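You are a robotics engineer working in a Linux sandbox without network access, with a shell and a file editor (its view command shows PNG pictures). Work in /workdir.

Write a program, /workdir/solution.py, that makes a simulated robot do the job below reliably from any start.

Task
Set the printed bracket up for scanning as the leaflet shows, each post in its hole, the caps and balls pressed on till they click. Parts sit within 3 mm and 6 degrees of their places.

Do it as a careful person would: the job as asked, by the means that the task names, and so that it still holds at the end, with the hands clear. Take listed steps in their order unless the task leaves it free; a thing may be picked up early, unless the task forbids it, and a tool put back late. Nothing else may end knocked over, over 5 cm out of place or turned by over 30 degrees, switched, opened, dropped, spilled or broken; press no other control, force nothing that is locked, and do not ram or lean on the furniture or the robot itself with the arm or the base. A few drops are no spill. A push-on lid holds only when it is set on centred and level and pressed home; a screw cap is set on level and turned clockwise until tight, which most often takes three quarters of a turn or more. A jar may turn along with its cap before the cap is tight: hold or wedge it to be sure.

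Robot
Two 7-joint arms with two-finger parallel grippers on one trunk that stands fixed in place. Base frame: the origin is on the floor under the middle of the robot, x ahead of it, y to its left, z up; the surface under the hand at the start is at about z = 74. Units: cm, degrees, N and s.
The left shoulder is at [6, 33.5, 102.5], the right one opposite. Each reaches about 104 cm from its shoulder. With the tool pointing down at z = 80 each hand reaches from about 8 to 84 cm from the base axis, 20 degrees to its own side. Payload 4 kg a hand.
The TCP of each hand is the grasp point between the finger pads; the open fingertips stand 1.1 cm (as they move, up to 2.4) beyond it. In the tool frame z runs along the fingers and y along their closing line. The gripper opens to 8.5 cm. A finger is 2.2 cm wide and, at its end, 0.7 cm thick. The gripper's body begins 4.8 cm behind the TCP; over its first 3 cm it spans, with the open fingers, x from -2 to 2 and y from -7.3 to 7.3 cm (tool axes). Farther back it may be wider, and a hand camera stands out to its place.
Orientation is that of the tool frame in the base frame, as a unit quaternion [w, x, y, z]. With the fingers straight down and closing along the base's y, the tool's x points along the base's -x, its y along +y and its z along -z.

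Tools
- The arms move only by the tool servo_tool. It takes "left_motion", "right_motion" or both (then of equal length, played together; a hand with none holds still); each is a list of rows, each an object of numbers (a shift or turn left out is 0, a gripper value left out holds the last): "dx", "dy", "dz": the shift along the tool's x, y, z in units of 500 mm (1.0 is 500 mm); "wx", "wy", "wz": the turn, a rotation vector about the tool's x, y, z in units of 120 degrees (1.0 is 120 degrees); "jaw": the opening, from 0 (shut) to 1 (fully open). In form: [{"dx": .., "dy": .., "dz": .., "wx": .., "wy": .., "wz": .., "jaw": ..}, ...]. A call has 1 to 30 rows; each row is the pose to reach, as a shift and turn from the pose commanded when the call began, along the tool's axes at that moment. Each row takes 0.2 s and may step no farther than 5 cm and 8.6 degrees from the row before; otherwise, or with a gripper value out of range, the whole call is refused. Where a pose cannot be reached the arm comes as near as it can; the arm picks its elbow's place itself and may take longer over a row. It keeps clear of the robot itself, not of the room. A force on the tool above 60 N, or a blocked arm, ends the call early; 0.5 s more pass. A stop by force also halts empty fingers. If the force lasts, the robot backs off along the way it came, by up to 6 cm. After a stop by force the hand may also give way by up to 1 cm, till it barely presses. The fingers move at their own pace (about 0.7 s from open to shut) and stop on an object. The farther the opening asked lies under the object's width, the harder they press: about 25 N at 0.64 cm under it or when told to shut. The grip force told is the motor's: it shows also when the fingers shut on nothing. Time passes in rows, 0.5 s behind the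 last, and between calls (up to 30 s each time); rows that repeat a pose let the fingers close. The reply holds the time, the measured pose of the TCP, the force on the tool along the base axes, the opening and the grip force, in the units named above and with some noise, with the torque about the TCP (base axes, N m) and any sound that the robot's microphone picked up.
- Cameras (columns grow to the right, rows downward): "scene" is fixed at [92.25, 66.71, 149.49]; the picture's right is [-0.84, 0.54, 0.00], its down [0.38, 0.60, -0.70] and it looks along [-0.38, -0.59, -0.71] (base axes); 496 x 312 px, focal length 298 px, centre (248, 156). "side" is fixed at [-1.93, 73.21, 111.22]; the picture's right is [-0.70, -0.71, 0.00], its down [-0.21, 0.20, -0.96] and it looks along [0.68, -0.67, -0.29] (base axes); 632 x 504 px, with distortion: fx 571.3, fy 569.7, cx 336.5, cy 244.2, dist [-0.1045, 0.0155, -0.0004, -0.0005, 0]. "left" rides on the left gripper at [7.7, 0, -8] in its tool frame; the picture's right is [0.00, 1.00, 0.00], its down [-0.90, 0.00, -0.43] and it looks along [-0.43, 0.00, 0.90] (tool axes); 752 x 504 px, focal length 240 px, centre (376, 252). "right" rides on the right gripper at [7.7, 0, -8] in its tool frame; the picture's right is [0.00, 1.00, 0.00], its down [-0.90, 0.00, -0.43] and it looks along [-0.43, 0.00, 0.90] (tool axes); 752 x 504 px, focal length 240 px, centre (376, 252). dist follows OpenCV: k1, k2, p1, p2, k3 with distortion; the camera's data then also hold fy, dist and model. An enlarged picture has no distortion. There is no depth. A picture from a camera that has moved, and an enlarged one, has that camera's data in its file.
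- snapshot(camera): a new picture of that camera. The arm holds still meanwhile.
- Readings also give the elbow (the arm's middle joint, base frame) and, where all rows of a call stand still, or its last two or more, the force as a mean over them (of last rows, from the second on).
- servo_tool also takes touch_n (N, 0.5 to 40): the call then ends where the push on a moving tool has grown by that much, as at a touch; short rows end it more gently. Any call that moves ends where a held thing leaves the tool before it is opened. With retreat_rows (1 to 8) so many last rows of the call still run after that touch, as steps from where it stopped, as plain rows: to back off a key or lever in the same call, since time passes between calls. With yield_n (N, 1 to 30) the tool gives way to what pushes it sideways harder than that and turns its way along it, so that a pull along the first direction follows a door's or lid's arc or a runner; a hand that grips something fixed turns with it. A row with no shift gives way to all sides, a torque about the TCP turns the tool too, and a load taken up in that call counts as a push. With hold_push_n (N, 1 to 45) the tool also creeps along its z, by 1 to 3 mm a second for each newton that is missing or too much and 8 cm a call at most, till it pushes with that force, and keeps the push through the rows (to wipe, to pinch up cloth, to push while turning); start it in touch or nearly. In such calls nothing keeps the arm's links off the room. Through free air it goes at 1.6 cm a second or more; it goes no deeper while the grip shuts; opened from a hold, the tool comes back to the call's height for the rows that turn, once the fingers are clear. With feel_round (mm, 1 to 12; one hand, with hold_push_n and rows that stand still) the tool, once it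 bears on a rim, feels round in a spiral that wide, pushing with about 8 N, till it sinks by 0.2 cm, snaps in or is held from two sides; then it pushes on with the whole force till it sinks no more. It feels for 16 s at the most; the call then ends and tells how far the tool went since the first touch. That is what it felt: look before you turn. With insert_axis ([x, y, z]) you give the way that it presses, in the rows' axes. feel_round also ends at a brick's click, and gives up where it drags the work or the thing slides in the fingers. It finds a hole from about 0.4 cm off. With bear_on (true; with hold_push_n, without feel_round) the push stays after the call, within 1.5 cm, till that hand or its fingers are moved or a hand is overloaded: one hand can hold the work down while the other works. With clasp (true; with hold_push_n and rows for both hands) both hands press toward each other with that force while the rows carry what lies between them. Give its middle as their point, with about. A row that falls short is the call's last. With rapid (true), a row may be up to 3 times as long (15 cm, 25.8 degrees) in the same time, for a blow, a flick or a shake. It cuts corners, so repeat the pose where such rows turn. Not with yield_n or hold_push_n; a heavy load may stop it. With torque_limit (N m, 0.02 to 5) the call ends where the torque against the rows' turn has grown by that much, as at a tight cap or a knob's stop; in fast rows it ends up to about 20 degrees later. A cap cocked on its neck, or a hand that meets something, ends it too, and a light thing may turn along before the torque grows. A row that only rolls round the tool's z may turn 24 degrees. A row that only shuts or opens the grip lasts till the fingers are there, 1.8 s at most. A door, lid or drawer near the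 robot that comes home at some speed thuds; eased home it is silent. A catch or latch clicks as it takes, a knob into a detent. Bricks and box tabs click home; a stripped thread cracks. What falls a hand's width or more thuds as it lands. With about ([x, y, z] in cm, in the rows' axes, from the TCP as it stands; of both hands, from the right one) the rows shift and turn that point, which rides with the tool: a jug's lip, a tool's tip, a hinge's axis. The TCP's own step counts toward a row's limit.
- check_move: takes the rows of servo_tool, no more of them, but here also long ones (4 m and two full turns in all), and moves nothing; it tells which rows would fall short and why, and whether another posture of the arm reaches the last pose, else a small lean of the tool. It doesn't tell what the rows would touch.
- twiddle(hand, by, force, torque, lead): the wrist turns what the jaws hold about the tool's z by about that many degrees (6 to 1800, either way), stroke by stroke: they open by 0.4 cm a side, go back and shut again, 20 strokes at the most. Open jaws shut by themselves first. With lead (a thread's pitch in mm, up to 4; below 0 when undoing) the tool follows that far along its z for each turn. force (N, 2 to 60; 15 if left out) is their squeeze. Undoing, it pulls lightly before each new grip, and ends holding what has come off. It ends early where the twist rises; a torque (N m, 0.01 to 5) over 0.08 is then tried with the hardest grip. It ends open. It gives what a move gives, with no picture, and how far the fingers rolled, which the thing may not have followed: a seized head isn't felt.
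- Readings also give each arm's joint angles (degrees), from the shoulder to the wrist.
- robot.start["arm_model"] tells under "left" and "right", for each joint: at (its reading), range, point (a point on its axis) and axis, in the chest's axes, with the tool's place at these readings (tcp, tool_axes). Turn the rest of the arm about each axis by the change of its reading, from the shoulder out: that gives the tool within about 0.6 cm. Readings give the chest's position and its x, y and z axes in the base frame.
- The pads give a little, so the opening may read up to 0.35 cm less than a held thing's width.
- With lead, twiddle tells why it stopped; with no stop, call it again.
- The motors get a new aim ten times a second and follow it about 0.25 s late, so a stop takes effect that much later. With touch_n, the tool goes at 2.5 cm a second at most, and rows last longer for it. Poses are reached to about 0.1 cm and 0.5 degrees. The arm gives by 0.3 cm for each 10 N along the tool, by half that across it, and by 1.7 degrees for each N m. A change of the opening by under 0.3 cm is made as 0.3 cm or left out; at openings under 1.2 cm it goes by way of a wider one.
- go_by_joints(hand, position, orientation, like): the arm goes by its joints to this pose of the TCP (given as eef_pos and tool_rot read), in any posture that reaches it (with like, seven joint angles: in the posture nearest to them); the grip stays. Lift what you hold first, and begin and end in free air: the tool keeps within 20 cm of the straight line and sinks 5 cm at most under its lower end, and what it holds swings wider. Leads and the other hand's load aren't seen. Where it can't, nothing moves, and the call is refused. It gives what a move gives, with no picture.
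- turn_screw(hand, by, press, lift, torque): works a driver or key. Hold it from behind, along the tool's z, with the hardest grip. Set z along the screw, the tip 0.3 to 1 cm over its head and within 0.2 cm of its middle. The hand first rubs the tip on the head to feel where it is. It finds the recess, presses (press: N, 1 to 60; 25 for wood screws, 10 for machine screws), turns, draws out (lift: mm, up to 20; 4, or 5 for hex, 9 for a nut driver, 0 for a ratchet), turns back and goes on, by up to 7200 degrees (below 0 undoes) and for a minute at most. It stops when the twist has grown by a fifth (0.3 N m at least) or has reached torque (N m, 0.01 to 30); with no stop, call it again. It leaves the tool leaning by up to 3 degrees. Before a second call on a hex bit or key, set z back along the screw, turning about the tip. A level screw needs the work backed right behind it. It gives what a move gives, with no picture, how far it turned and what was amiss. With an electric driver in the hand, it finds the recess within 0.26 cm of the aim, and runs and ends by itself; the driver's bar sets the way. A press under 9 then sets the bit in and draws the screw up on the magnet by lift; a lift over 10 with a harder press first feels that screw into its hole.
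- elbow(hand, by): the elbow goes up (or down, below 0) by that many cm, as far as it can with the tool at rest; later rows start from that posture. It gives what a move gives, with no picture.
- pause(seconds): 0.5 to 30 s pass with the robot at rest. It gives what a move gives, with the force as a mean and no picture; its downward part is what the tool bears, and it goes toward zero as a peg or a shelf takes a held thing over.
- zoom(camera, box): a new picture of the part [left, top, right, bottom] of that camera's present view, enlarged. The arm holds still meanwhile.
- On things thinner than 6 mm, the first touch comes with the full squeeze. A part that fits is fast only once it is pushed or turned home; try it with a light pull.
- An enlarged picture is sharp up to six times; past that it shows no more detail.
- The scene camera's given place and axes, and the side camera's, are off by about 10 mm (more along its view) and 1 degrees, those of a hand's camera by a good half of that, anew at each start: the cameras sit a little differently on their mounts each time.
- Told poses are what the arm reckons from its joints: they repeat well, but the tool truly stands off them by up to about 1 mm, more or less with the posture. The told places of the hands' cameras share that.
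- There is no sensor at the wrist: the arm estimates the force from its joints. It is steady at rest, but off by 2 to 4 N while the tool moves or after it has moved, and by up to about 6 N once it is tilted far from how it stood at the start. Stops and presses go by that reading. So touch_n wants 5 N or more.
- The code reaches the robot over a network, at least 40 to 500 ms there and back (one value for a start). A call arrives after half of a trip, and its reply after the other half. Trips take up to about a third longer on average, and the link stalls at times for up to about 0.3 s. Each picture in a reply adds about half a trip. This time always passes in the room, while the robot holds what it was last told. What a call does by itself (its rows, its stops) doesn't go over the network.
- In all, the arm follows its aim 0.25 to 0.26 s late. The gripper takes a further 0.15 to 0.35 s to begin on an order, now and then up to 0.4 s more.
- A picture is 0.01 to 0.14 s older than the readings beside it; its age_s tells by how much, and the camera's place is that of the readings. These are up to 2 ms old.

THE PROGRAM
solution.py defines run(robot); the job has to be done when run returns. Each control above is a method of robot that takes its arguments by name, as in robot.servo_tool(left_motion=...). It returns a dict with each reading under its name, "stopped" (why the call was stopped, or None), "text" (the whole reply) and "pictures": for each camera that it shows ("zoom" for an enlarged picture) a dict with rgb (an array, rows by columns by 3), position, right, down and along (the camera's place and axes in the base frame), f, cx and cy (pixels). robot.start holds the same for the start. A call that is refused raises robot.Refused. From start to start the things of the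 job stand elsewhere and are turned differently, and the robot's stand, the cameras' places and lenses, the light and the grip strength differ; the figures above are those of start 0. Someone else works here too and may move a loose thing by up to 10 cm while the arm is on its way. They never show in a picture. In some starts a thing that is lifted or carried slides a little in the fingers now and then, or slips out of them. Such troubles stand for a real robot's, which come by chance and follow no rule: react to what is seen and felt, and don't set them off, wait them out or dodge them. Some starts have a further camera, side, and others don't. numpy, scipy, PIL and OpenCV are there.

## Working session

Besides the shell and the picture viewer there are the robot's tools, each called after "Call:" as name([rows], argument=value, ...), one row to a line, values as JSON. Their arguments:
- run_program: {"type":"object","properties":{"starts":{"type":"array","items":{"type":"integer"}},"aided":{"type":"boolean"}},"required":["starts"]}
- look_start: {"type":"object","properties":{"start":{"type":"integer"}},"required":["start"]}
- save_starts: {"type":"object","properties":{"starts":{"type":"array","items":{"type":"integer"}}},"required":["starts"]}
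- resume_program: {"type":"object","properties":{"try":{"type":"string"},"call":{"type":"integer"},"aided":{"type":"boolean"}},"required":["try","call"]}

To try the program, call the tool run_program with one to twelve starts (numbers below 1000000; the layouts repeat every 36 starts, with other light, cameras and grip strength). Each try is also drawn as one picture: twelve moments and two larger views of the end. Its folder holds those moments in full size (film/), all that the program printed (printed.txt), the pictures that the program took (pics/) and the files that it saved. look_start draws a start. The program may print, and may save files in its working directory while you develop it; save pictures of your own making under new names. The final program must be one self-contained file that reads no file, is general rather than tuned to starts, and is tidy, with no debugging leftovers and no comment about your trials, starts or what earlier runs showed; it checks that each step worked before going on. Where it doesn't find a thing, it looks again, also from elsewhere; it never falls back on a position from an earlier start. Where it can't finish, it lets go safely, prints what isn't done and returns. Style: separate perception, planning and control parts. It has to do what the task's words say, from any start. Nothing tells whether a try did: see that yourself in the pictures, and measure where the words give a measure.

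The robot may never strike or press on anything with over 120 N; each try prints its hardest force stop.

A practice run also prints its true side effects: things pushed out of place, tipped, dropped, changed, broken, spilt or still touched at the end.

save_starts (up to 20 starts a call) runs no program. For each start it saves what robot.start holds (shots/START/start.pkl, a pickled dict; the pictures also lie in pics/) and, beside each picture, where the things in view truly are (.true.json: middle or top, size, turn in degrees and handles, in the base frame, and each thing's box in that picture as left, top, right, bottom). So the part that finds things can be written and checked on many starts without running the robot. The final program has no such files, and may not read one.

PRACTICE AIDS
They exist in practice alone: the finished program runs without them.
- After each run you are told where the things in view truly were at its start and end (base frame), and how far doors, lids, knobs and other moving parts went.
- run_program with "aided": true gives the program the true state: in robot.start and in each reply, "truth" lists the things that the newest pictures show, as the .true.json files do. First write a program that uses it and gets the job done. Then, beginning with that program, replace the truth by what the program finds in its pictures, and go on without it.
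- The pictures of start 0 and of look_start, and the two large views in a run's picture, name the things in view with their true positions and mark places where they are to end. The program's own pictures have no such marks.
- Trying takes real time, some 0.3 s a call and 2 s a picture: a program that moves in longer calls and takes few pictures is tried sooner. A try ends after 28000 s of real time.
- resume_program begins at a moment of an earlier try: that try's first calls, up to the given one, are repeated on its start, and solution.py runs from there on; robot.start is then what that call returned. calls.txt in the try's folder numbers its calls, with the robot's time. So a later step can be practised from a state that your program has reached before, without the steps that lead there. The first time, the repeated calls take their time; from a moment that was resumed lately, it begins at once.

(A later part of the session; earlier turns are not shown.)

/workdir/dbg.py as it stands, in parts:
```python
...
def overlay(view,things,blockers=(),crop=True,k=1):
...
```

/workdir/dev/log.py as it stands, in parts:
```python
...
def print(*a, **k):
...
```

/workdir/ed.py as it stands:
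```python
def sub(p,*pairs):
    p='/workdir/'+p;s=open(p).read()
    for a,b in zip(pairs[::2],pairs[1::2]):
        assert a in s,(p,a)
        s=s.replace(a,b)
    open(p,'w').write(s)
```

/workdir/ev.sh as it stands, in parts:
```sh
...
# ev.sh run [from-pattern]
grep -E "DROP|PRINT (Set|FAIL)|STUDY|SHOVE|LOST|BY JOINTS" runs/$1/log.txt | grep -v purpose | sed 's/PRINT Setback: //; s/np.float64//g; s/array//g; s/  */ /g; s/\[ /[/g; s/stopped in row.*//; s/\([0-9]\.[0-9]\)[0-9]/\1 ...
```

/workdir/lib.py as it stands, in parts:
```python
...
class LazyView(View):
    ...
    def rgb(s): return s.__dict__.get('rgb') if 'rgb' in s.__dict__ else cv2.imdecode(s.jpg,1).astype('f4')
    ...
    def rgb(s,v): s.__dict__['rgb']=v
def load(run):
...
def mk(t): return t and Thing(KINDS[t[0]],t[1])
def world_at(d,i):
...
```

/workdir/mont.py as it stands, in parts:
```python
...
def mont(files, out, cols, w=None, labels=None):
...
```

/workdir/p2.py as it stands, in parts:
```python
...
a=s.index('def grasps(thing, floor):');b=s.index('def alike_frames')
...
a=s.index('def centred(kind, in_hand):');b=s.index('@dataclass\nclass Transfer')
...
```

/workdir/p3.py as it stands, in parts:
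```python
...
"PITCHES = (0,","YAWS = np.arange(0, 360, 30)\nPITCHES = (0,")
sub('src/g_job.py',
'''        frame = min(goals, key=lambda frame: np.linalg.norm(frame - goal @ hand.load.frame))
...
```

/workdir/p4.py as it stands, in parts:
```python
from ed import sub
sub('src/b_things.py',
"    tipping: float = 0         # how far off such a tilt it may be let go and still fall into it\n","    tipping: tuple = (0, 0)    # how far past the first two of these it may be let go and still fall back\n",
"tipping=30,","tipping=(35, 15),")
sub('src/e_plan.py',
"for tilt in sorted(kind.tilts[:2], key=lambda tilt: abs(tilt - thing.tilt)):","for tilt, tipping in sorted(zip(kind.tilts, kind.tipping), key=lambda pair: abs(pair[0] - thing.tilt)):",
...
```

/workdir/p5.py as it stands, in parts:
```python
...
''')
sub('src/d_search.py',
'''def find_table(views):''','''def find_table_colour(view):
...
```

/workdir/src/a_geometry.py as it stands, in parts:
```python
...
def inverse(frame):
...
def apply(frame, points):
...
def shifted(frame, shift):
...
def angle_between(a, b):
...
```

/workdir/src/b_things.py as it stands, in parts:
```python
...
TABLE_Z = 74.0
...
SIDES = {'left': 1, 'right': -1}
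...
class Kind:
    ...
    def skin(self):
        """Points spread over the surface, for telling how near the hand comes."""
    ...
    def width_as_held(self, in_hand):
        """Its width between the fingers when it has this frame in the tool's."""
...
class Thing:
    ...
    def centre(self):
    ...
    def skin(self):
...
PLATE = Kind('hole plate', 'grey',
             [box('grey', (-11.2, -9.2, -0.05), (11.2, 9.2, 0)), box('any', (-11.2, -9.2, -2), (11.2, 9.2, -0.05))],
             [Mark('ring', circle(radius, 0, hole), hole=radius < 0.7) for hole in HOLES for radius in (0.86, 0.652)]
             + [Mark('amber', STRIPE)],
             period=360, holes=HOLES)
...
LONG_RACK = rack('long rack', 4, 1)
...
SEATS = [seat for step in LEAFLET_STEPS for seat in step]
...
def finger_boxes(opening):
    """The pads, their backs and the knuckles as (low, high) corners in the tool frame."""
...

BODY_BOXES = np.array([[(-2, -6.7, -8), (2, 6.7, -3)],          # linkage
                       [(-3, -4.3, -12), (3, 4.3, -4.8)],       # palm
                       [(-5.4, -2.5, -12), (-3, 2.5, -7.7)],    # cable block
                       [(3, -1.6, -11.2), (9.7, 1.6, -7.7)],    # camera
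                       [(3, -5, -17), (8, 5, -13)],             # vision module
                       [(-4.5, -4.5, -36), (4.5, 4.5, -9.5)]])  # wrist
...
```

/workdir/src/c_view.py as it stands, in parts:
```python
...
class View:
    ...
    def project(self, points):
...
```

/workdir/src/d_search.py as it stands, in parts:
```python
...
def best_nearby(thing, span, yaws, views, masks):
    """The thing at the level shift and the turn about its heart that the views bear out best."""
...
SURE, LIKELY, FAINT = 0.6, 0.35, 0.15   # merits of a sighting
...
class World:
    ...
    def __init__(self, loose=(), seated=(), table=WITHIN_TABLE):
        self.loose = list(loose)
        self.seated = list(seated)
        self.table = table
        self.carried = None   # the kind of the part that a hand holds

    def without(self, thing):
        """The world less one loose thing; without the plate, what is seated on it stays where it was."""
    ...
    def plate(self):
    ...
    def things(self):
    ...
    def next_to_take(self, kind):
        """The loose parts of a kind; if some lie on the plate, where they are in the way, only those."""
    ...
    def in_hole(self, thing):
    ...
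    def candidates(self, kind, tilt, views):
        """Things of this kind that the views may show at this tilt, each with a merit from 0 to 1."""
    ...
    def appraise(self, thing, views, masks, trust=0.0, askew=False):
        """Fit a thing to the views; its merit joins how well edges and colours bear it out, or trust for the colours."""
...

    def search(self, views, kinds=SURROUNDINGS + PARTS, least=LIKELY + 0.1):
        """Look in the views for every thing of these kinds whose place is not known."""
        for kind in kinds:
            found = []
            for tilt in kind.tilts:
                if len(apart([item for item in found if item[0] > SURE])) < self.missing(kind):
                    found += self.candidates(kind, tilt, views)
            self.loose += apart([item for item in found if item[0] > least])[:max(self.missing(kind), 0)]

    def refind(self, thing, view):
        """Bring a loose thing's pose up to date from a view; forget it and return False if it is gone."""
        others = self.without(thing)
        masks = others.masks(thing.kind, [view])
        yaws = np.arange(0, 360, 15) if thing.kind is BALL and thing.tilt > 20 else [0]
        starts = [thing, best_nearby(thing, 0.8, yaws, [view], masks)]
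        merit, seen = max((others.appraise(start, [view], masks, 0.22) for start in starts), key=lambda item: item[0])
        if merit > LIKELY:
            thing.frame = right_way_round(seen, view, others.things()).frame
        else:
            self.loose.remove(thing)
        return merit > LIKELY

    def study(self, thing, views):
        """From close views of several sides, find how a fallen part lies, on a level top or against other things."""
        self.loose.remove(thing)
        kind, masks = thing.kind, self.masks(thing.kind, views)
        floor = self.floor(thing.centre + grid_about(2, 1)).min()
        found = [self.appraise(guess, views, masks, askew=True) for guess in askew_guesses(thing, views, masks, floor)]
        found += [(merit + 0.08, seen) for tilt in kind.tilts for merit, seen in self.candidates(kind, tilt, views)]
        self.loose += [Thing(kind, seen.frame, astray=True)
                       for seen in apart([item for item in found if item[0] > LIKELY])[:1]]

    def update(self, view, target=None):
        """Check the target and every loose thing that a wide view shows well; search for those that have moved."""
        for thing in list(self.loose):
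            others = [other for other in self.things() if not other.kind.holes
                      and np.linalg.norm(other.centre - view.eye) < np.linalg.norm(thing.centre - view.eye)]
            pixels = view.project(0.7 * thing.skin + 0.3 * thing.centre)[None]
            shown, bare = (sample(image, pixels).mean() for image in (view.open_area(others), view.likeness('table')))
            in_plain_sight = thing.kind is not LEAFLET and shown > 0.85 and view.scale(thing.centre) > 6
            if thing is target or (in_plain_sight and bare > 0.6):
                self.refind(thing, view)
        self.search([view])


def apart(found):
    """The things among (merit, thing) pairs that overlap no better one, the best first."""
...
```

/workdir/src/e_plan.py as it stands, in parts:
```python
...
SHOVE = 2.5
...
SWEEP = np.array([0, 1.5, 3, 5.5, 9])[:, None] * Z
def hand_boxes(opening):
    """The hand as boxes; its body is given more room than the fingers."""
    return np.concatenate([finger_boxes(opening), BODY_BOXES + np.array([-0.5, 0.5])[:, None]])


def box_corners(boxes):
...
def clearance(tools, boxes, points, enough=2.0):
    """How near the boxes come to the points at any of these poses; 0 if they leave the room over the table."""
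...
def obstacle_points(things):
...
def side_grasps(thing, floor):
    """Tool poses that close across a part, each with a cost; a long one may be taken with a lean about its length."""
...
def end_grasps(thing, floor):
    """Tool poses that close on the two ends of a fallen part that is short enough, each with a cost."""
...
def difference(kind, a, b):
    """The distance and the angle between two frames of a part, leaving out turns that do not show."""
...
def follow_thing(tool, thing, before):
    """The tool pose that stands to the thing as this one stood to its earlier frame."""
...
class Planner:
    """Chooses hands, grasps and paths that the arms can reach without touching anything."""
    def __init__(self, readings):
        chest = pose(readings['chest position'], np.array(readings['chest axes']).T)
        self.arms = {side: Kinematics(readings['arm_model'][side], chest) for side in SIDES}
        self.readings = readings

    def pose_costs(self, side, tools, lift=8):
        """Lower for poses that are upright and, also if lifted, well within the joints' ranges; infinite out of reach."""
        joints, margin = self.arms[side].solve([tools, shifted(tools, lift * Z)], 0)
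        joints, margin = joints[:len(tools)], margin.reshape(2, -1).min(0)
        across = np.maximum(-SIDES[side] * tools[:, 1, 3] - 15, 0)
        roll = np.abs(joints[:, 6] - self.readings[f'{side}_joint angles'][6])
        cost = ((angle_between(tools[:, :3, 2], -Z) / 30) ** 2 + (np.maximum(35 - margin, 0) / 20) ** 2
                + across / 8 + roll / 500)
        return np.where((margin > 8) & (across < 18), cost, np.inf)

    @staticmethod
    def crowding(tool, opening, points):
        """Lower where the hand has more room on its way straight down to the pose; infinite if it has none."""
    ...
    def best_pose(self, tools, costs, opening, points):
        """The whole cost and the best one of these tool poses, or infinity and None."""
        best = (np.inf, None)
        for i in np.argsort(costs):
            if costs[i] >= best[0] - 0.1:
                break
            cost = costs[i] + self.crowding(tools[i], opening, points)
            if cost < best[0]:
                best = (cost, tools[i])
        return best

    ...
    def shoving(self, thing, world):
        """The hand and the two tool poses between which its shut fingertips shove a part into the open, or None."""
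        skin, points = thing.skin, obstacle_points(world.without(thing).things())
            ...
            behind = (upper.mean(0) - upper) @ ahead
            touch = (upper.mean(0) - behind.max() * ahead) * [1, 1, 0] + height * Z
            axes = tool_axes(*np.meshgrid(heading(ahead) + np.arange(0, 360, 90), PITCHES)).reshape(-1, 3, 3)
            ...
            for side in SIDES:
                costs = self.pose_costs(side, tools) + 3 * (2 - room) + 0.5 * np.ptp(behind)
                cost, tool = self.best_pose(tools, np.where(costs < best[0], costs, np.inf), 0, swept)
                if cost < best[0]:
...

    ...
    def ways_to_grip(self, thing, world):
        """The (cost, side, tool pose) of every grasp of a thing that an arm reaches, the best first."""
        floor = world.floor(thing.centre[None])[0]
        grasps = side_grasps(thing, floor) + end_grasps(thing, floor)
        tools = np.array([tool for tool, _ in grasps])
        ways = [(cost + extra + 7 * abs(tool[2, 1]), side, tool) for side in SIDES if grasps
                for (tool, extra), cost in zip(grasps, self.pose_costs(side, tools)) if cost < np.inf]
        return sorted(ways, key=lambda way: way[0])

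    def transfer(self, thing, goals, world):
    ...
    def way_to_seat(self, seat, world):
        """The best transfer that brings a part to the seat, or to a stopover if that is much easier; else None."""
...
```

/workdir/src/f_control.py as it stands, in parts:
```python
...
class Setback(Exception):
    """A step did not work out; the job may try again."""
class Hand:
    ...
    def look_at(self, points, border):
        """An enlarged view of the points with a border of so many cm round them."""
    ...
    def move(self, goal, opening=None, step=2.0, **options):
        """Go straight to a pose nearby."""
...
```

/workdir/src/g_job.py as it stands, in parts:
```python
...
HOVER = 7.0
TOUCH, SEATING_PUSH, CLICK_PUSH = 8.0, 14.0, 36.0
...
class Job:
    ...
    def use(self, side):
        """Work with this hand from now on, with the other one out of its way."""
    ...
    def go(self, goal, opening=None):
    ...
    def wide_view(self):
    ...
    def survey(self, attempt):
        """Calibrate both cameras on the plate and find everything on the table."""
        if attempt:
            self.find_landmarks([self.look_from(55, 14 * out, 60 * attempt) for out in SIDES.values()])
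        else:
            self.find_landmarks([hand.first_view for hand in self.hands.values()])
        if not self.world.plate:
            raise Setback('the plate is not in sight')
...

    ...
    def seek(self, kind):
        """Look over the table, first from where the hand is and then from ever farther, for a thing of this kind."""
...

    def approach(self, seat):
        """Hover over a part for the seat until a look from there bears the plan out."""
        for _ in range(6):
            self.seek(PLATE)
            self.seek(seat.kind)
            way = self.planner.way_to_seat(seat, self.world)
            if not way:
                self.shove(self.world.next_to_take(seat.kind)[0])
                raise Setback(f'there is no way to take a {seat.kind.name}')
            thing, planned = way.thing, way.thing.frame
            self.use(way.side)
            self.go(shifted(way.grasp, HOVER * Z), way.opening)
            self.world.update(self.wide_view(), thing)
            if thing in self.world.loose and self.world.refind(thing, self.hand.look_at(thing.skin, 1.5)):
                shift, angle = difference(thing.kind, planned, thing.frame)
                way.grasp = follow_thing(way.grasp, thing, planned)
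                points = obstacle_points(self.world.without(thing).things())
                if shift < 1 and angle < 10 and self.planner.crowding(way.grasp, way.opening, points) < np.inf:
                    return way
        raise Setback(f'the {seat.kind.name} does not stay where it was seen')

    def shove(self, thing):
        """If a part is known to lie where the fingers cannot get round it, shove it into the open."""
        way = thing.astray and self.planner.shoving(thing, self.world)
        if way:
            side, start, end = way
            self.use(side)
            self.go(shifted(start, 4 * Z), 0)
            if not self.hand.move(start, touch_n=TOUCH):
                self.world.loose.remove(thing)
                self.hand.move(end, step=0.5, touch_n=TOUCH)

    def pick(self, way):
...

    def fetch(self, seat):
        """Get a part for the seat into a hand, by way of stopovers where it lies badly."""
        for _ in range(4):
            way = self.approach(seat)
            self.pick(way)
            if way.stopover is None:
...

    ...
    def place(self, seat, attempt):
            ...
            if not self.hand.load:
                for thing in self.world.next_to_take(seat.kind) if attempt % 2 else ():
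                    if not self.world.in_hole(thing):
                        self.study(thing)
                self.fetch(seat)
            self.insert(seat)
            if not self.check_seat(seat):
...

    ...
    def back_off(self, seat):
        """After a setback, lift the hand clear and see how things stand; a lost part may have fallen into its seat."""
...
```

View /workdir/v/a.png

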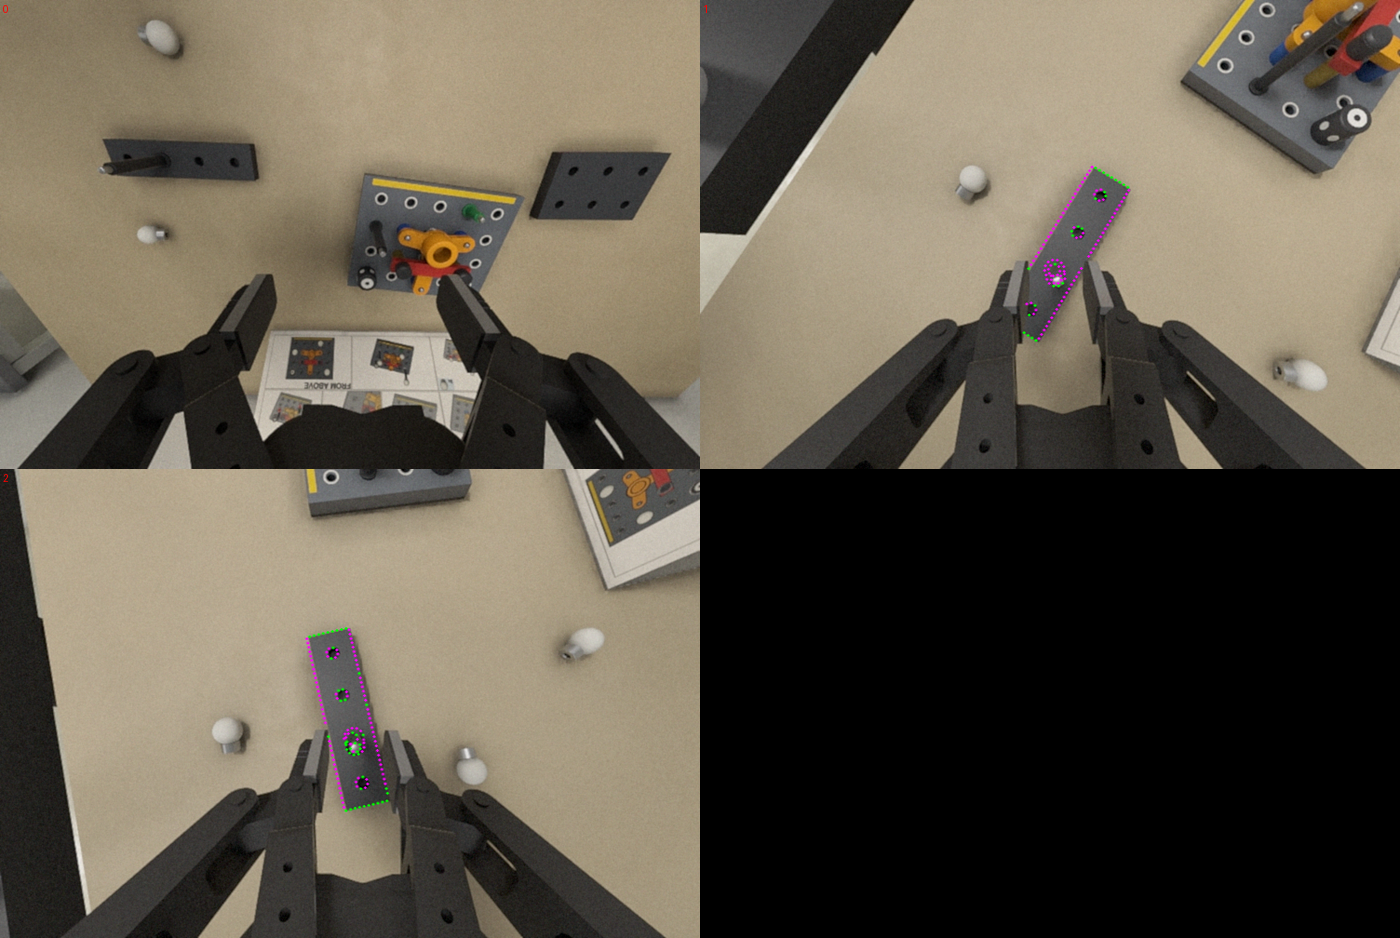

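```bash
cd /workdir && grep -nE "STUDY|SEAT 1[12]|SHOVE|DROP long|Setback" runs/017_start16/log.txt | awk -F: '$1>1000' | sed 's/np.float64//g; s/array//g; s/  */ /g' | cut -c1-170 | head -24; python -c "
from lib import *
d,vs=load('017_start16')
idx=[e[1] for e in d['events'] if e[0]=='study' and e[2][0]=='long stem'];print(idx)
idx=idx[:9]
ims=[]
for i in idx:
    W=world_at(d,i);v=vs[i]
    th=[mk(e[3] or e[2]) for e in d['events'] if e[1]==i]
    ims.append(overlay(v,th,[],crop=False))
mont(ims,'v/a.png',3,420)
"
```

```text
1024:PRINT Setback: the short stem does not show in the fingers.
1044:SEAT 11 long stem #0 real 2472
1058: DROP long stem 0.2 [55.37 3.98 92.78]
1060:PRINT Setback: dropped on purpose.
1061:SEAT 11 long stem #1 real 2496
1075: STUDY long stem [53.29 8.01 76.86] 93 -> [(([52.27, 8.81, 76.84]), 93)] 0.66
1077: SHOVE [52.27 8.81 76.84] ('left', ([57.43, 5.1 , 80.01]), ([54.44, 5.9 , 80.01]))
1081:PRINT Setback: there is no way to take a long stem.
1082:SEAT 11 long stem #2 real 2609
1090:PRINT Setback: there is no way to take a long stem.
1091:SEAT 11 long stem #3 real 2617
1100: STUDY long stem [50.89 9.35 76.86] 93 -> [(([50.87, 9.36, 76.8 ]), 93)] 0.73
1102: SHOVE [50.87 9.36 76.8 ] None
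1103:PRINT Setback: there is no way to take a long stem.
1104:SEAT 11 long stem #4 real 2703
1107: SHOVE [50.87 9.36 76.8 ] None
1108:PRINT Setback: there is no way to take a long stem.
1109:SEAT 11 long stem #5 real 2769
1117: STUDY long stem [50.87 9.36 76.8 ] 93 -> [(([50.85, 9.35, 76.79]), 93)] 0.65
1119: SHOVE [50.85 9.35 76.79] None
1120:PRINT Setback: there is no way to take a long stem.
1121:SEAT 11 long stem #6 real 2872
1124: SHOVE [50.85 9.35 76.79] None
1125:PRINT Setback: there is no way to take a long stem.
[266, 267, 268, 272, 273, 274, 277, 278, 279, 282, 283, 284, 286, 287, 288, 291, 292, 293, 296, 297, 298, 301, 302, 303]
```

View /workdir/v/a.png

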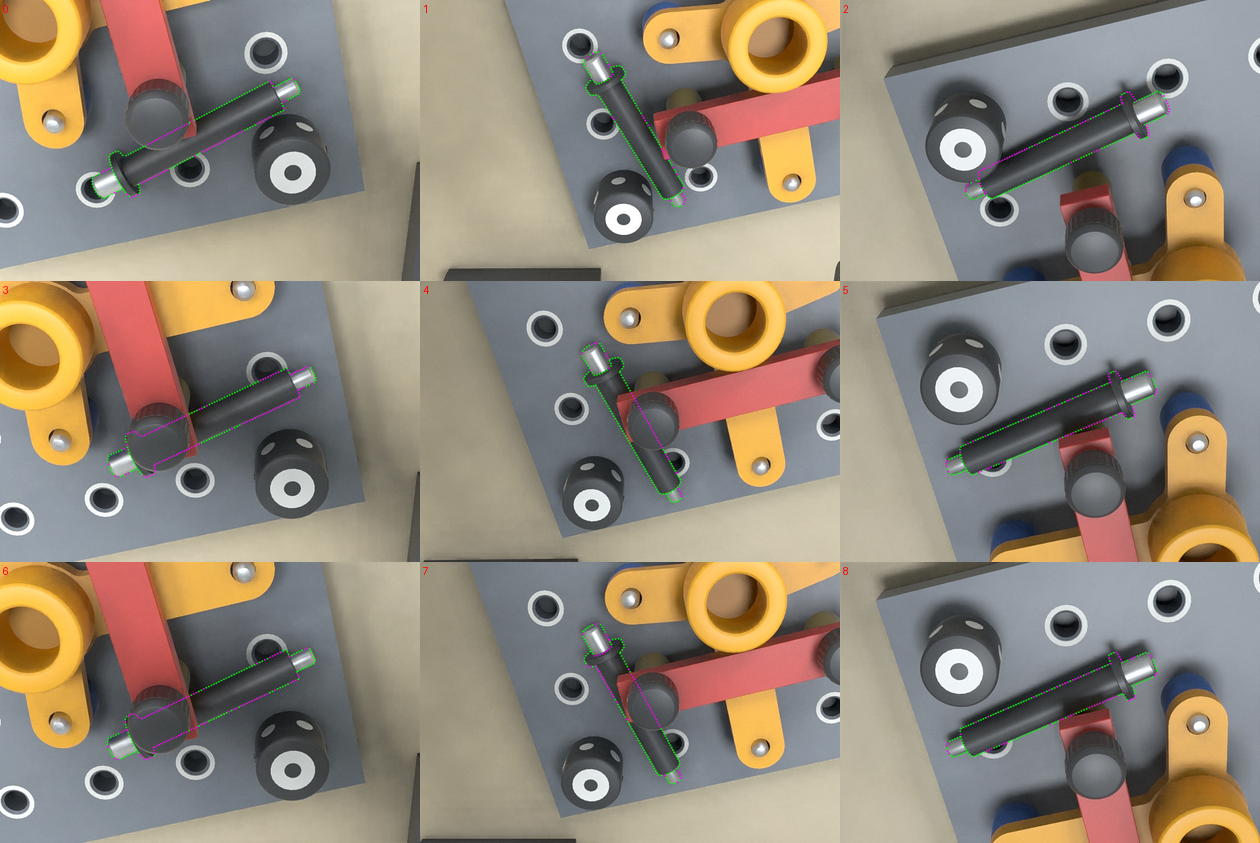

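```bash
cd /workdir && cp -r src src_017 && python - <<'E'
from ed import sub
sub('src/d_search.py',
"""        self.carried = None   # the kind of the part that a hand holds
""","""        self.carried = None   # the kind of the part that a hand holds
        self.refuted = []     # things that a closer look did not bear out
""",
"""                    found += self.candidates(kind, tilt, views)
""","""                    found += [(merit - self.doubt(seen), seen) for merit, seen in self.candidates(kind, tilt, views)]
""",
"""    def search(self, views,""","""    def doubt(self, thing):
        \"\"\"What is taken off a sighting's merit for the times that the like of it proved false.\"\"\"
        return 0.1 * sum(other.kind is thing.kind and abs(other.tilt - thing.tilt) < 30
                         and np.linalg.norm(other.centre - thing.centre) < thing.kind.radius for other in self.refuted)

    def search(self, views,""",
"""        starts = [thing, best_nearby(thing, 0.8, yaws, [view], masks)]
        merit, seen = max((others.appraise(start, [view], masks, 0.22) for start in starts), key=lambda item: item[0])
""","""        starts = [thing, best_nearby(thing, 0.8, yaws, [view], masks)]
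        trust = 0.4 if thing.kind.material == LONG_RACK.material and self.in_hole(thing) else 0.22
        merit, seen = max((others.appraise(start, [view], masks, trust) for start in starts), key=lambda item: item[0])
""",
"""            self.loose.remove(thing)
        return merit > LIKELY
""","""            self.loose.remove(thing)
            self.refuted.append(thing)
        return merit > LIKELY
""",
"""        self.loose += [Thing(kind, seen.frame, astray=True)
                       for seen in apart([item for item in found if item[0] > LIKELY])[:1]]
""","""        merit, seen = max(found, key=lambda item: item[0])
        if merit > LIKELY + 0.15:
            self.loose.append(Thing(kind, seen.frame, astray=True))
        else:
            self.refuted.append(thing)
""")
sub('src/g_job.py',
'''    def approach(self, seat):
        """Hover over a part for the seat until a look from there bears the plan out."""
        for _ in range(6):
            self.seek(PLATE)
            self.seek(seat.kind)
            way = self.planner.way_to_seat(seat, self.world)
            if not way:
                self.shove(self.world.next_to_take(seat.kind)[0])
                raise Setback(f'there is no way to take a {seat.kind.name}')
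            thing, planned = way.thing, way.thing.frame
            self.use(way.side)
            self.go(shifted(way.grasp, HOVER * Z), way.opening)
            self.world.update(self.wide_view(), thing)
            if thing in self.world.loose and self.world.refind(thing, self.hand.look_at(thing.skin, 1.5)):
                shift, angle = difference(thing.kind, planned, thing.frame)
                way.grasp = follow_thing(way.grasp, thing, planned)
                points = obstacle_points(self.world.without(thing).things())
                if shift < 1 and angle < 10 and self.planner.crowding(way.grasp, way.opening, points) < np.inf:
                    return way
        raise Setback(f'the {seat.kind.name} does not stay where it was seen')

    def shove(self, thing):
        """If a part is known to lie where the fingers cannot get round it, shove it into the open."""
        way = thing.astray and self.planner.shoving(thing, self.world)
        if way:
            side, start, end = way
            self.use(side)
            self.go(shifted(start, 4 * Z), 0)
            if not self.hand.move(start, touch_n=TOUCH):
                self.world.loose.remove(thing)
                self.hand.move(end, step=0.5, touch_n=TOUCH)
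''','''    def choose_way(self, seat, wary):
        """Plan how to take a part for the seat; study the part first if wary, or if it seems out of the fingers' way."""
        for _ in range(6):
            self.seek(PLATE)
            self.seek(seat.kind)
            way = self.planner.way_to_seat(seat, self.world)
            thing = way.thing if way else self.world.next_to_take(seat.kind)[0]
            if (wary or not way) and not (thing.astray or self.world.in_hole(thing)):
                self.study(thing)
            elif way:
                return way
            else:
                self.shove(thing)
                break
        raise Setback(f'there is no way to take a {seat.kind.name}')

    def approach(self, seat, wary):
        """Hover over a part for the seat until a look from there bears the plan out."""
        for _ in range(6):
            way = self.choose_way(seat, wary)
            thing, planned = way.thing, way.thing.frame
            self.planner.tried.append(way.grasp)
            self.use(way.side)
            self.go(shifted(way.grasp, HOVER * Z), way.opening)
            self.world.refind(thing, self.hand.look_at(thing.skin, 1.5))
            self.world.update(self.wide_view())
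            if thing in self.world.loose:
                shift, angle = difference(thing.kind, planned, thing.frame)
                way.grasp = follow_thing(way.grasp, thing, planned)
                points = obstacle_points(self.world.without(thing).things())
                if shift < 1 and angle < 10 and self.planner.crowding(way.grasp, way.opening, points) < np.inf:
                    return way
        raise Setback(f'the {seat.kind.name} does not stay where it was seen')

    def shove(self, thing):
        """Shove a part that the fingers cannot get round into the open; it has to be found anew."""
        way = self.planner.shoving(thing, self.world)
        try:
            if way:
                side, start, end = way
                self.planner.tried.append(start)
                self.use(side)
                self.go(shifted(start, 4 * Z), 0)
                if not self.hand.move(start, touch_n=TOUCH):
                    self.hand.move(end, step=0.5, touch_n=TOUCH)
        finally:
            self.world.loose.remove(thing)
''',
"""    def fetch(self, seat):""","""    def fetch(self, seat, wary):""",
"""            way = self.approach(seat)
""","""            way = self.approach(seat, wary)
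""",
"""                for thing in self.world.next_to_take(seat.kind) if attempt % 2 else ():
                    if not self.world.in_hole(thing):
                        self.study(thing)
                self.fetch(seat)
""","""                self.fetch(seat, wary=attempt % 2 == 1)
""",
"""        if attempt:
            self.back_off(seat)
""","""        if attempt:
            self.back_off(seat)
        else:
            self.planner.tried.clear()
""")
sub('src/e_plan.py',
"""        self.readings = readings

""","""        self.readings = readings
        self.tried = []   # the tool poses already tried for the part in work

    def staleness(self, tools):
        \"\"\"Higher for poses like those already tried, so that a new try comes from another side.\"\"\"
        cost = np.zeros(len(tools))
        for old in self.tried:
            apart_by = angle_between(tools[:, :3, 0], old[:3, 0]) / 20 + np.linalg.norm((tools - old)[:, :3, 3], axis=1) / 3
            cost += 1.5 * np.exp(-apart_by ** 2)
        return cost

""",
"""                costs = self.pose_costs(side, tools) + 3 * (2 - room) + 0.5 * np.ptp(behind)
""","""                costs = self.pose_costs(side, tools) + self.staleness(tools) + hindrance
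""",
"""            touch = (upper.mean(0)""","""            sky = min(roofs.query((skin + SHOVE * ahead)[:, :2])[0].mean(), 5)
            hindrance = 3 * (2 - room) + 1.5 * (5 - sky) + 0.4 * np.ptp(behind)
            touch = (upper.mean(0)""",
"""        best = (np.inf, None)
        for ahead in circle""","""        roofs = KDTree(points[points[:, 2] > skin[:, 2].max(), :2])
        best = (np.inf, None)
        for ahead in circle""",
"""        tools = np.array([tool for tool, _ in grasps])
        ways = [(cost + extra + 7 * abs(tool[2, 1]), side, tool) for side in SIDES if grasps
                for (tool, extra), cost in zip(grasps, self.pose_costs(side, tools)) if cost < np.inf]
""","""        tools = np.array([tool for tool, _ in grasps])
        ways = [(cost + extra + 7 * abs(tool[2, 1]), side, tool) for side in SIDES if grasps
                for (tool, extra), cost in zip(grasps, self.pose_costs(side, tools) + self.staleness(tools))
                if cost < np.inf]
""")
E
cat > tlink.py <<'E'
from lib import *
d,vs=load('017_start18');ims=[]
def stair(opening):
    y=opening/2;k=y+3.2
    return np.array([[(-2,-(0.45*k+0.55*6.7),-5),(2,0.45*k+0.55*6.7,-3)],[(-2,-6.7,-8),(2,6.7,-5)]])
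for i in (313,314):
    v=vs[i];op=d['views'][i]['opening'];im=np.ascontiguousarray(v.rgb.astype('u1'))
    im=np.ascontiguousarray(np.clip(im*1.6,0,255).astype('u1'))
    for n,b in enumerate([*finger_boxes(op),*stair(op)]):
        c=box_corners(b[None]);p=v.project(apply(v.tool,c))
        cv2.polylines(im,[cv2.convexHull(np.round(p).astype(np.int32))],True,[(0,255,0),(255,0,0),(0,0,255)][max(n-5,0)],1)
    ims.append(Image.fromarray(im))
mont(ims,'v/a.png',2,700)
E
python tlink.py
```

```text
(no output)
```

View /workdir/v/a.png

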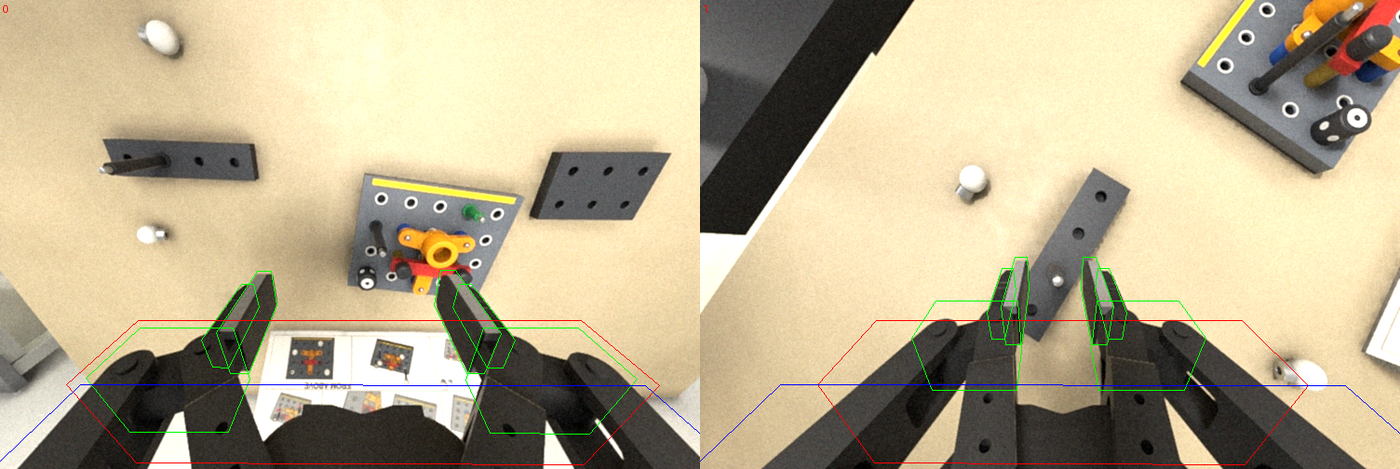

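```bash
cd /workdir && python - <<'E'
from ed import sub
sub('src/b_things.py',"[[(-2, -6.7, -8), (2, 6.7, -3)],          # linkage","[[(-2, -6.7, -8), (2, 6.7, -5)],          # linkage")
sub('src/e_plan.py',
"""    return np.concatenate([finger_boxes(opening), BODY_BOXES + np.array([-0.5, 0.5])[:, None]])""",
"""    links = 5.1 + 0.25 * opening
    return np.concatenate([finger_boxes(opening), [[(-2.2, -links, -5), (2.2, links, -3)]],
                           BODY_BOXES + np.array([-0.5, 0.5])[:, None]])""")
E
cat tplan.py; cat > thard.py <<'E'
from lib import *
import re
# every study result in the given runs: is there a way / shove?
start=pickle.load(open('shots/0/start.pkl','rb'))
for r in sys.argv[1:]:
    d,vs=load(r);seen=[]
    P=Planner(dict(start))
    for e in d['events']:
        if e[0]=='study' and e[3]:
            t=mk(e[3]);W=world_at(d,e[1])
            if any(np.linalg.norm(t.centre-c)<.5 for c in seen) or np.linalg.norm((t.centre-W.plate.centre)[:2])>16: continue
            seen.append(t.centre)
            old=mk(e[2]);W.loose=[x for x in W.loose if not(x.kind is t.kind and np.linalg.norm(x.centre-old.centre)<.1)]
            t.astray=True;W.loose.append(t)
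            seat=next(s for s in SEATS if s.kind is t.kind and s not in W.seated)
            t0=time.time();w=P.way_to_seat(seat,W)
            s=None if w else P.shoving(t,W)
            print(r[-2:],e[1],t.kind.name,t.centre.round(1),round(t.tilt),w and f'cost{w.cost:.1f}{" stop" if w.stopover is not None else ""}',s and (s[2]-s[1])[:2,3].round(1),f'{time.time()-t0:.0f}s',flush=True)
E
ls shots | head -3; python thard.py 017_start16 017_start19 017_start17 & python thard.py 017_start15 017_start18 017_start20; wait
```

```text
exec(open('lib.py').read())
W=pickle.load(open('worlds.pkl','rb'))
for s in map(int,sys.argv[1:]):
    st,l=W[s];w=World([Thing(KINDS[n],f) for n,f in l]);P=Planner(st);out=[];t0=time.time()
    for seat in SEATS:
        if not w.all_of(seat.kind): out.append('-');continue
        for leg in range(3):
            t1=time.time();way=P.way_to_seat(seat,w)
            if not way:
                t=w.all_of(seat.kind)[0];out.append(f"[FAIL {seat.kind.name} {t.centre[:2].round()} {time.time()-t1:.0f}s]");break
            t=way.thing
            if way.stopover is None:
                if way.cost>2: out.append(f"{seat.kind.name.replace(' ','')[:5]}:{way.side[0]}{way.cost:.1f}/{angle_between(way.grasp[:3,2],-Z):.0f}")
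                break
            c,tl=P.placing(way.side,t.kind,inverse(way.grasp)@t.frame,way.stopover,obstacle_points(w.without(t).things()))
            out.append(f"[STAGE {seat.kind.name} {t.centre[:2].round()} {way.side[0]}{way.cost:.1f}/{angle_between(way.grasp[:3,2],-Z):.0f} {time.time()-t1:.0f}s]");t.frame=tl@inverse(way.grasp)@t.frame
        w.loose.remove(t);w.seated.append(seat)
    print(s,f'{time.time()-t0:.0f}s',' '.join(out),flush=True)
0
1
10
15 38 rest post [55.9 10.9 78.1] 0 cost0.4 None 1s
16 38 rest post [57.7  2.4 78.1] 0 cost0.4 None 1s
16 77 clamp post [49.4 11.3 76.9] 90 cost0.8 stop None 7s
16 128 bracket [46.6 17.7 74.8] 0 cost0.5 None 1s
16 143 strap [53.  -0.8 76.5] 0 cost0.2 None 0s
15 60 rest post [63.2  6.3 77.1] 90 cost1.9 stop None 9s
16 161 cap [46.8 14.7 74.8] 180 cost0.6 None 2s
15 101 clamp post [55.2 -1.6 75.3] 74 None None 11s
15 116 clamp post [55.2 -1.5 75.9] 87 None [-3.1  0. ] 5s
18 23 rest post [72.7 20.  75.1] 90 cost0.2 None 1s
18 38 rest post [75.2 16.3 77.1] 90 cost1.6 stop None 5s
16 179 cap [39.  12.7 75.1] 90 None [2.2 2.2] 22s
18 52 rest post [73.  22.  75.1] 90 cost1.9 stop None 5s
18 130 clamp post [63.7  5.8 76.9] 90 cost2.9 stop None 11s
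16 184 cap [39.7 13.2 75.1] 90 cost4.3 stop None 16s
18 149 bracket [57.1 11.9 76.1] 15 cost0.3 None 1s
18 166 strap [59.6  7.2 76.5] 0 cost0.7 None 1s
18 203 cap [68.6  5.5 77.2] 90 None None 15s
16 213 target drum [54.   4.7 77.5] 90 cost2.2 stop None 25s
18 249 short stem [56.4  2.  74.8] 97 cost11.1 stop None 20s
18 298 long stem [67.4 -1.5 76.6] 89 cost0.3 stop None 6s
16 234 short stem [44.  -8.6 74.9] 97 cost8.6 stop None 20s
18 367 ball [61.   0.3 77.1] 81 cost2.7 stop None 6s
20 17 rest post [68.1 16.7 78.1] 0 cost0.5 None 0s
20 32 rest post [75.9  8.5 78.2] 0 cost1.1 None 0s
16 266 long stem [52.3  8.8 76.8] 93 None [-2.2  2.2] 40s
16 272 long stem [50.9  9.4 76.8] 93 None None 45s
16 315 ball [53.6 -7.3 75.4] 76 cost3.5 None 2s
19 23 rest post [55.6 13.5 75.1] 90 cost0.3 None 2s
19 38 rest post [51.9 14.8 75.1] 90 cost4.0 stop None 6s
19 135 bracket [55.1 13.9 74.8] 0 cost0.1 None 0s
19 188 strap [56.   3.3 76.5] 79 None [0.8 3. ] 1s
17 17 rest post [66.1  9.4 77.1] 90 cost0.8 stop None 5s
17 36 rest post [65.6 -2.9 77.1] 90 cost0.7 stop None 6s
17 60 rest post [63.1 -1.7 77.1] 90 cost1.8 stop None 6s
17 149 bracket [64.9  9.4 76.8] 0 cost0.3 None 1s
17 163 strap [53.6  1.5 74.5] 0 cost0.9 None 1s
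17 178 cap [68.1  8.  76.9] 0 cost1.1 None 0s
17 204 cap [66.8 -1.4 81.8] 69 cost2.0 stop None 9s
17 226 target drum [73.  -8.9 77.5] 90 cost2.5 stop None 15s
17 249 short stem [61.6 -8.2 78.9] 0 cost0.0 None 0s
17 264 long stem [69.  -8.  76.8] 93 cost0.6 stop None 8s
17 309 ball [63.2 -6.  77.3] 101 None [ 0.8 -3. ] 11s
17 314 ball [63.9 -7.9 77.3] 146 None [ 0.  -3.1] 9s
17 319 ball [ 64.8 -10.8  77.2] 84 cost3.6 stop None 5s
17 343 ball [54.4 -5.2 75.4] 76 cost3.9 None 3s
17 363 ball [61.1  5.7 77.5] 76 cost4.1 stop None 13s
```

```bash
cd /workdir && cat > twhy.py <<'E'
from lib import *
start=pickle.load(open('shots/0/start.pkl','rb'));P=Planner(dict(start))
for r,i in [('017_start16',266),('017_start16',272),('017_start18',203),('017_start15',101),('017_start16',179)]:
    d,vs=load(r);e=next(e for e in d['events'] if e[0]=='study' and e[1]==i)
    t=mk(e[3]);W=world_at(d,i);old=mk(e[2]);W.loose=[x for x in W.loose if not(x.kind is t.kind and np.linalg.norm(x.centre-old.centre)<.1)]
    t.astray=True;pts=obstacle_points(W.things());W.loose.append(t)
    ways=P.ways_to_grip(t,W);out=[]
    for c,side,tool in ways:
        op=t.kind.width_as_held(inverse(tool)@t.frame)+.9;boxes=hand_boxes(op)
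        q=pts[pts[:,2]>apply(tool,box_corners(boxes))[:,2].min()-.22]
        sw=shifted(np.tile(tool,(len(SWEEP),1,1)),SWEEP)
        if P.crowding(tool,op,pts)<np.inf or len(ways)<400 or np.random.rand()<.3:
            out.append((clearance(sw,boxes,q,1.2),c,tool,boxes,q,sw))
    out.sort(key=lambda o:-o[0])
    print(r,i,t.kind.name,len(ways),'free',sum(o[0]>.2 for o in out))
    for cl,c,tool,boxes,q,sw in out[:3]:
        print('  ',round(cl,2),round(c,1),apply(inverse(t.frame),tool[:3,3]),round(angle_between(tool[:3,2],-Z)),np.array([clearance(sw,b[None],q,1.2) for b in boxes]).round(1))
E
python twhy.py
```

```text
017_start16 266 long stem 3341 free 0
   0.0 0.1 [-1.79  0.    2.85] 0 [1.2 1.2 1.2 0.  0.  0.  0.5 1.2 1.2 1.2 1.2 1.2 1.2]
   0.0 0.1 [-2.1   0.    3.49] 0 [1.2 1.2 1.2 0.  0.  0.  0.8 1.2 1.2 1.2 1.2 1.2 1.2]
   0.0 0.1 [-2.04 -0.    3.69] 0 [1.2 1.2 1.2 0.  0.  0.  0.7 1.2 1.2 1.2 1.2 1.2 1.2]
017_start16 272 long stem 2779 free 0
   0.0 0.1 [-1.84  0.    3.  ] 0 [1.1 1.2 1.2 0.  0.  0.  0.5 1.2 1.2 1.2 1.2 1.2 1.2]
   0.0 0.1 [-1.86  0.    3.5 ] 0 [1.1 1.1 1.2 0.  0.  0.  0.5 1.2 1.2 1.2 1.2 1.2 1.2]
   0.0 0.1 [-2.04  0.    3.69] 0 [1.  1.  1.2 0.  0.  0.  0.7 1.2 1.2 1.2 1.2 1.2 1.2]
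017_start18 203 cap 598 free 0
   0.0 0.9 [-1.92  0.    1.8 ] 10 [0.  0.  0.  0.  0.  1.  0.5 1.2 1.2 1.2 1.2 1.2 1.2]
   0.0 0.9 [-1.92 -0.    1.8 ] 10 [0.  0.  0.  0.  0.  1.  0.5 1.2 1.2 1.2 1.2 1.2 1.2]
   0.0 1.1 [-1.71  0.    1.8 ] 10 [0.  0.  0.  0.  0.  1.  0.3 1.2 1.2 1.2 1.2 1.2 1.2]
017_start15 101 clamp post 0 free 0
017_start16 179 cap 1688 free 0
   0.0 0.9 [-1.72  0.    0.97] 10 [1.2 1.2 1.2 0.  0.  1.2 1.2 1.2 1.2 1.2 1.2 1.2 1.2]
   0.0 0.9 [-1.72  0.    0.97] 10 [1.2 1.2 1.2 0.  0.  1.2 1.2 1.2 1.2 1.2 1.2 1.2 1.2]
   0.0 0.9 [-1.72  0.    0.97] 10 [1.2 1.2 1.2 0.  0.  1.2 1.2 1.2 1.2 1.2 1.2 1.2 1.2]
```

```bash
cd /workdir && python - <<'E'
from ed import sub
sub('src/e_plan.py',
"""        grasps = side_grasps(thing, floor) + end_grasps(thing, floor)
""","""        if floor > thing.centre[2]:
            floor = TABLE_Z
        grasps = side_grasps(thing, floor) + end_grasps(thing, floor)
""")
sub('src/d_search.py',
"""    def update(self, view, target=None):
        \"\"\"Check the target and""","""    def update(self, view, target=None):
        \"\"\"Check the target, if any, and""")
E
python twhy.py | grep -A3 start15; (python tplan.py 0 2 4 18 > /tmp/a.txt & python tplan.py 1 3 5 22 > /tmp/b.txt; wait; cat /tmp/a.txt /tmp/b.txt); ./mk.sh dev/log.py dev/full.py
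```

```text
017_start15 101 clamp post 4637 free 0
   0.1 8.1 [-1.99 -0.61  2.64] 50 [0.4 1.2 1.2 0.1 0.5 1.2 1.2 1.2 1.2 1.2 1.2 1.2 1.2]
   0.09 7.4 [-1.64 -0.5   4.23] 42 [0.1 0.6 1.2 0.4 1.2 1.2 1.1 0.9 0.4 1.2 1.2 1.2 1.2]
   0.09 7.5 [-2.04 -0.62  2.82] 44 [0.5 1.2 1.2 0.1 0.5 1.2 1.2 1.2 1.2 1.2 1.2 1.2 1.2]
0 4s restp:l2.7/30 ball:r3.9/38 [STAGE ball [ 49. -26.] r1.8/0 3s] ball:l4.0/38 -
2 2s ball:r3.8/38 ball:l5.4/38 -
4 2s short:l2.4/20 ball:l5.5/38 ball:r5.5/39 -
18 4s longs:r2.3/30 ball:r3.4/38 [STAGE ball [ 83. -25.] r1.1/20 2s] ball:r3.9/38 -
1 2s ball:r3.8/30 ball:l4.4/20 -
3 7s ball:r3.7/30 [STAGE ball [80. -5.] r1.1/20 6s] ball:r3.4/38 -
5 1s ball:r3.5/38 ball:r4.2/30 -
22 1s ball:r3.6/30 ball:r5.3/39 -
```

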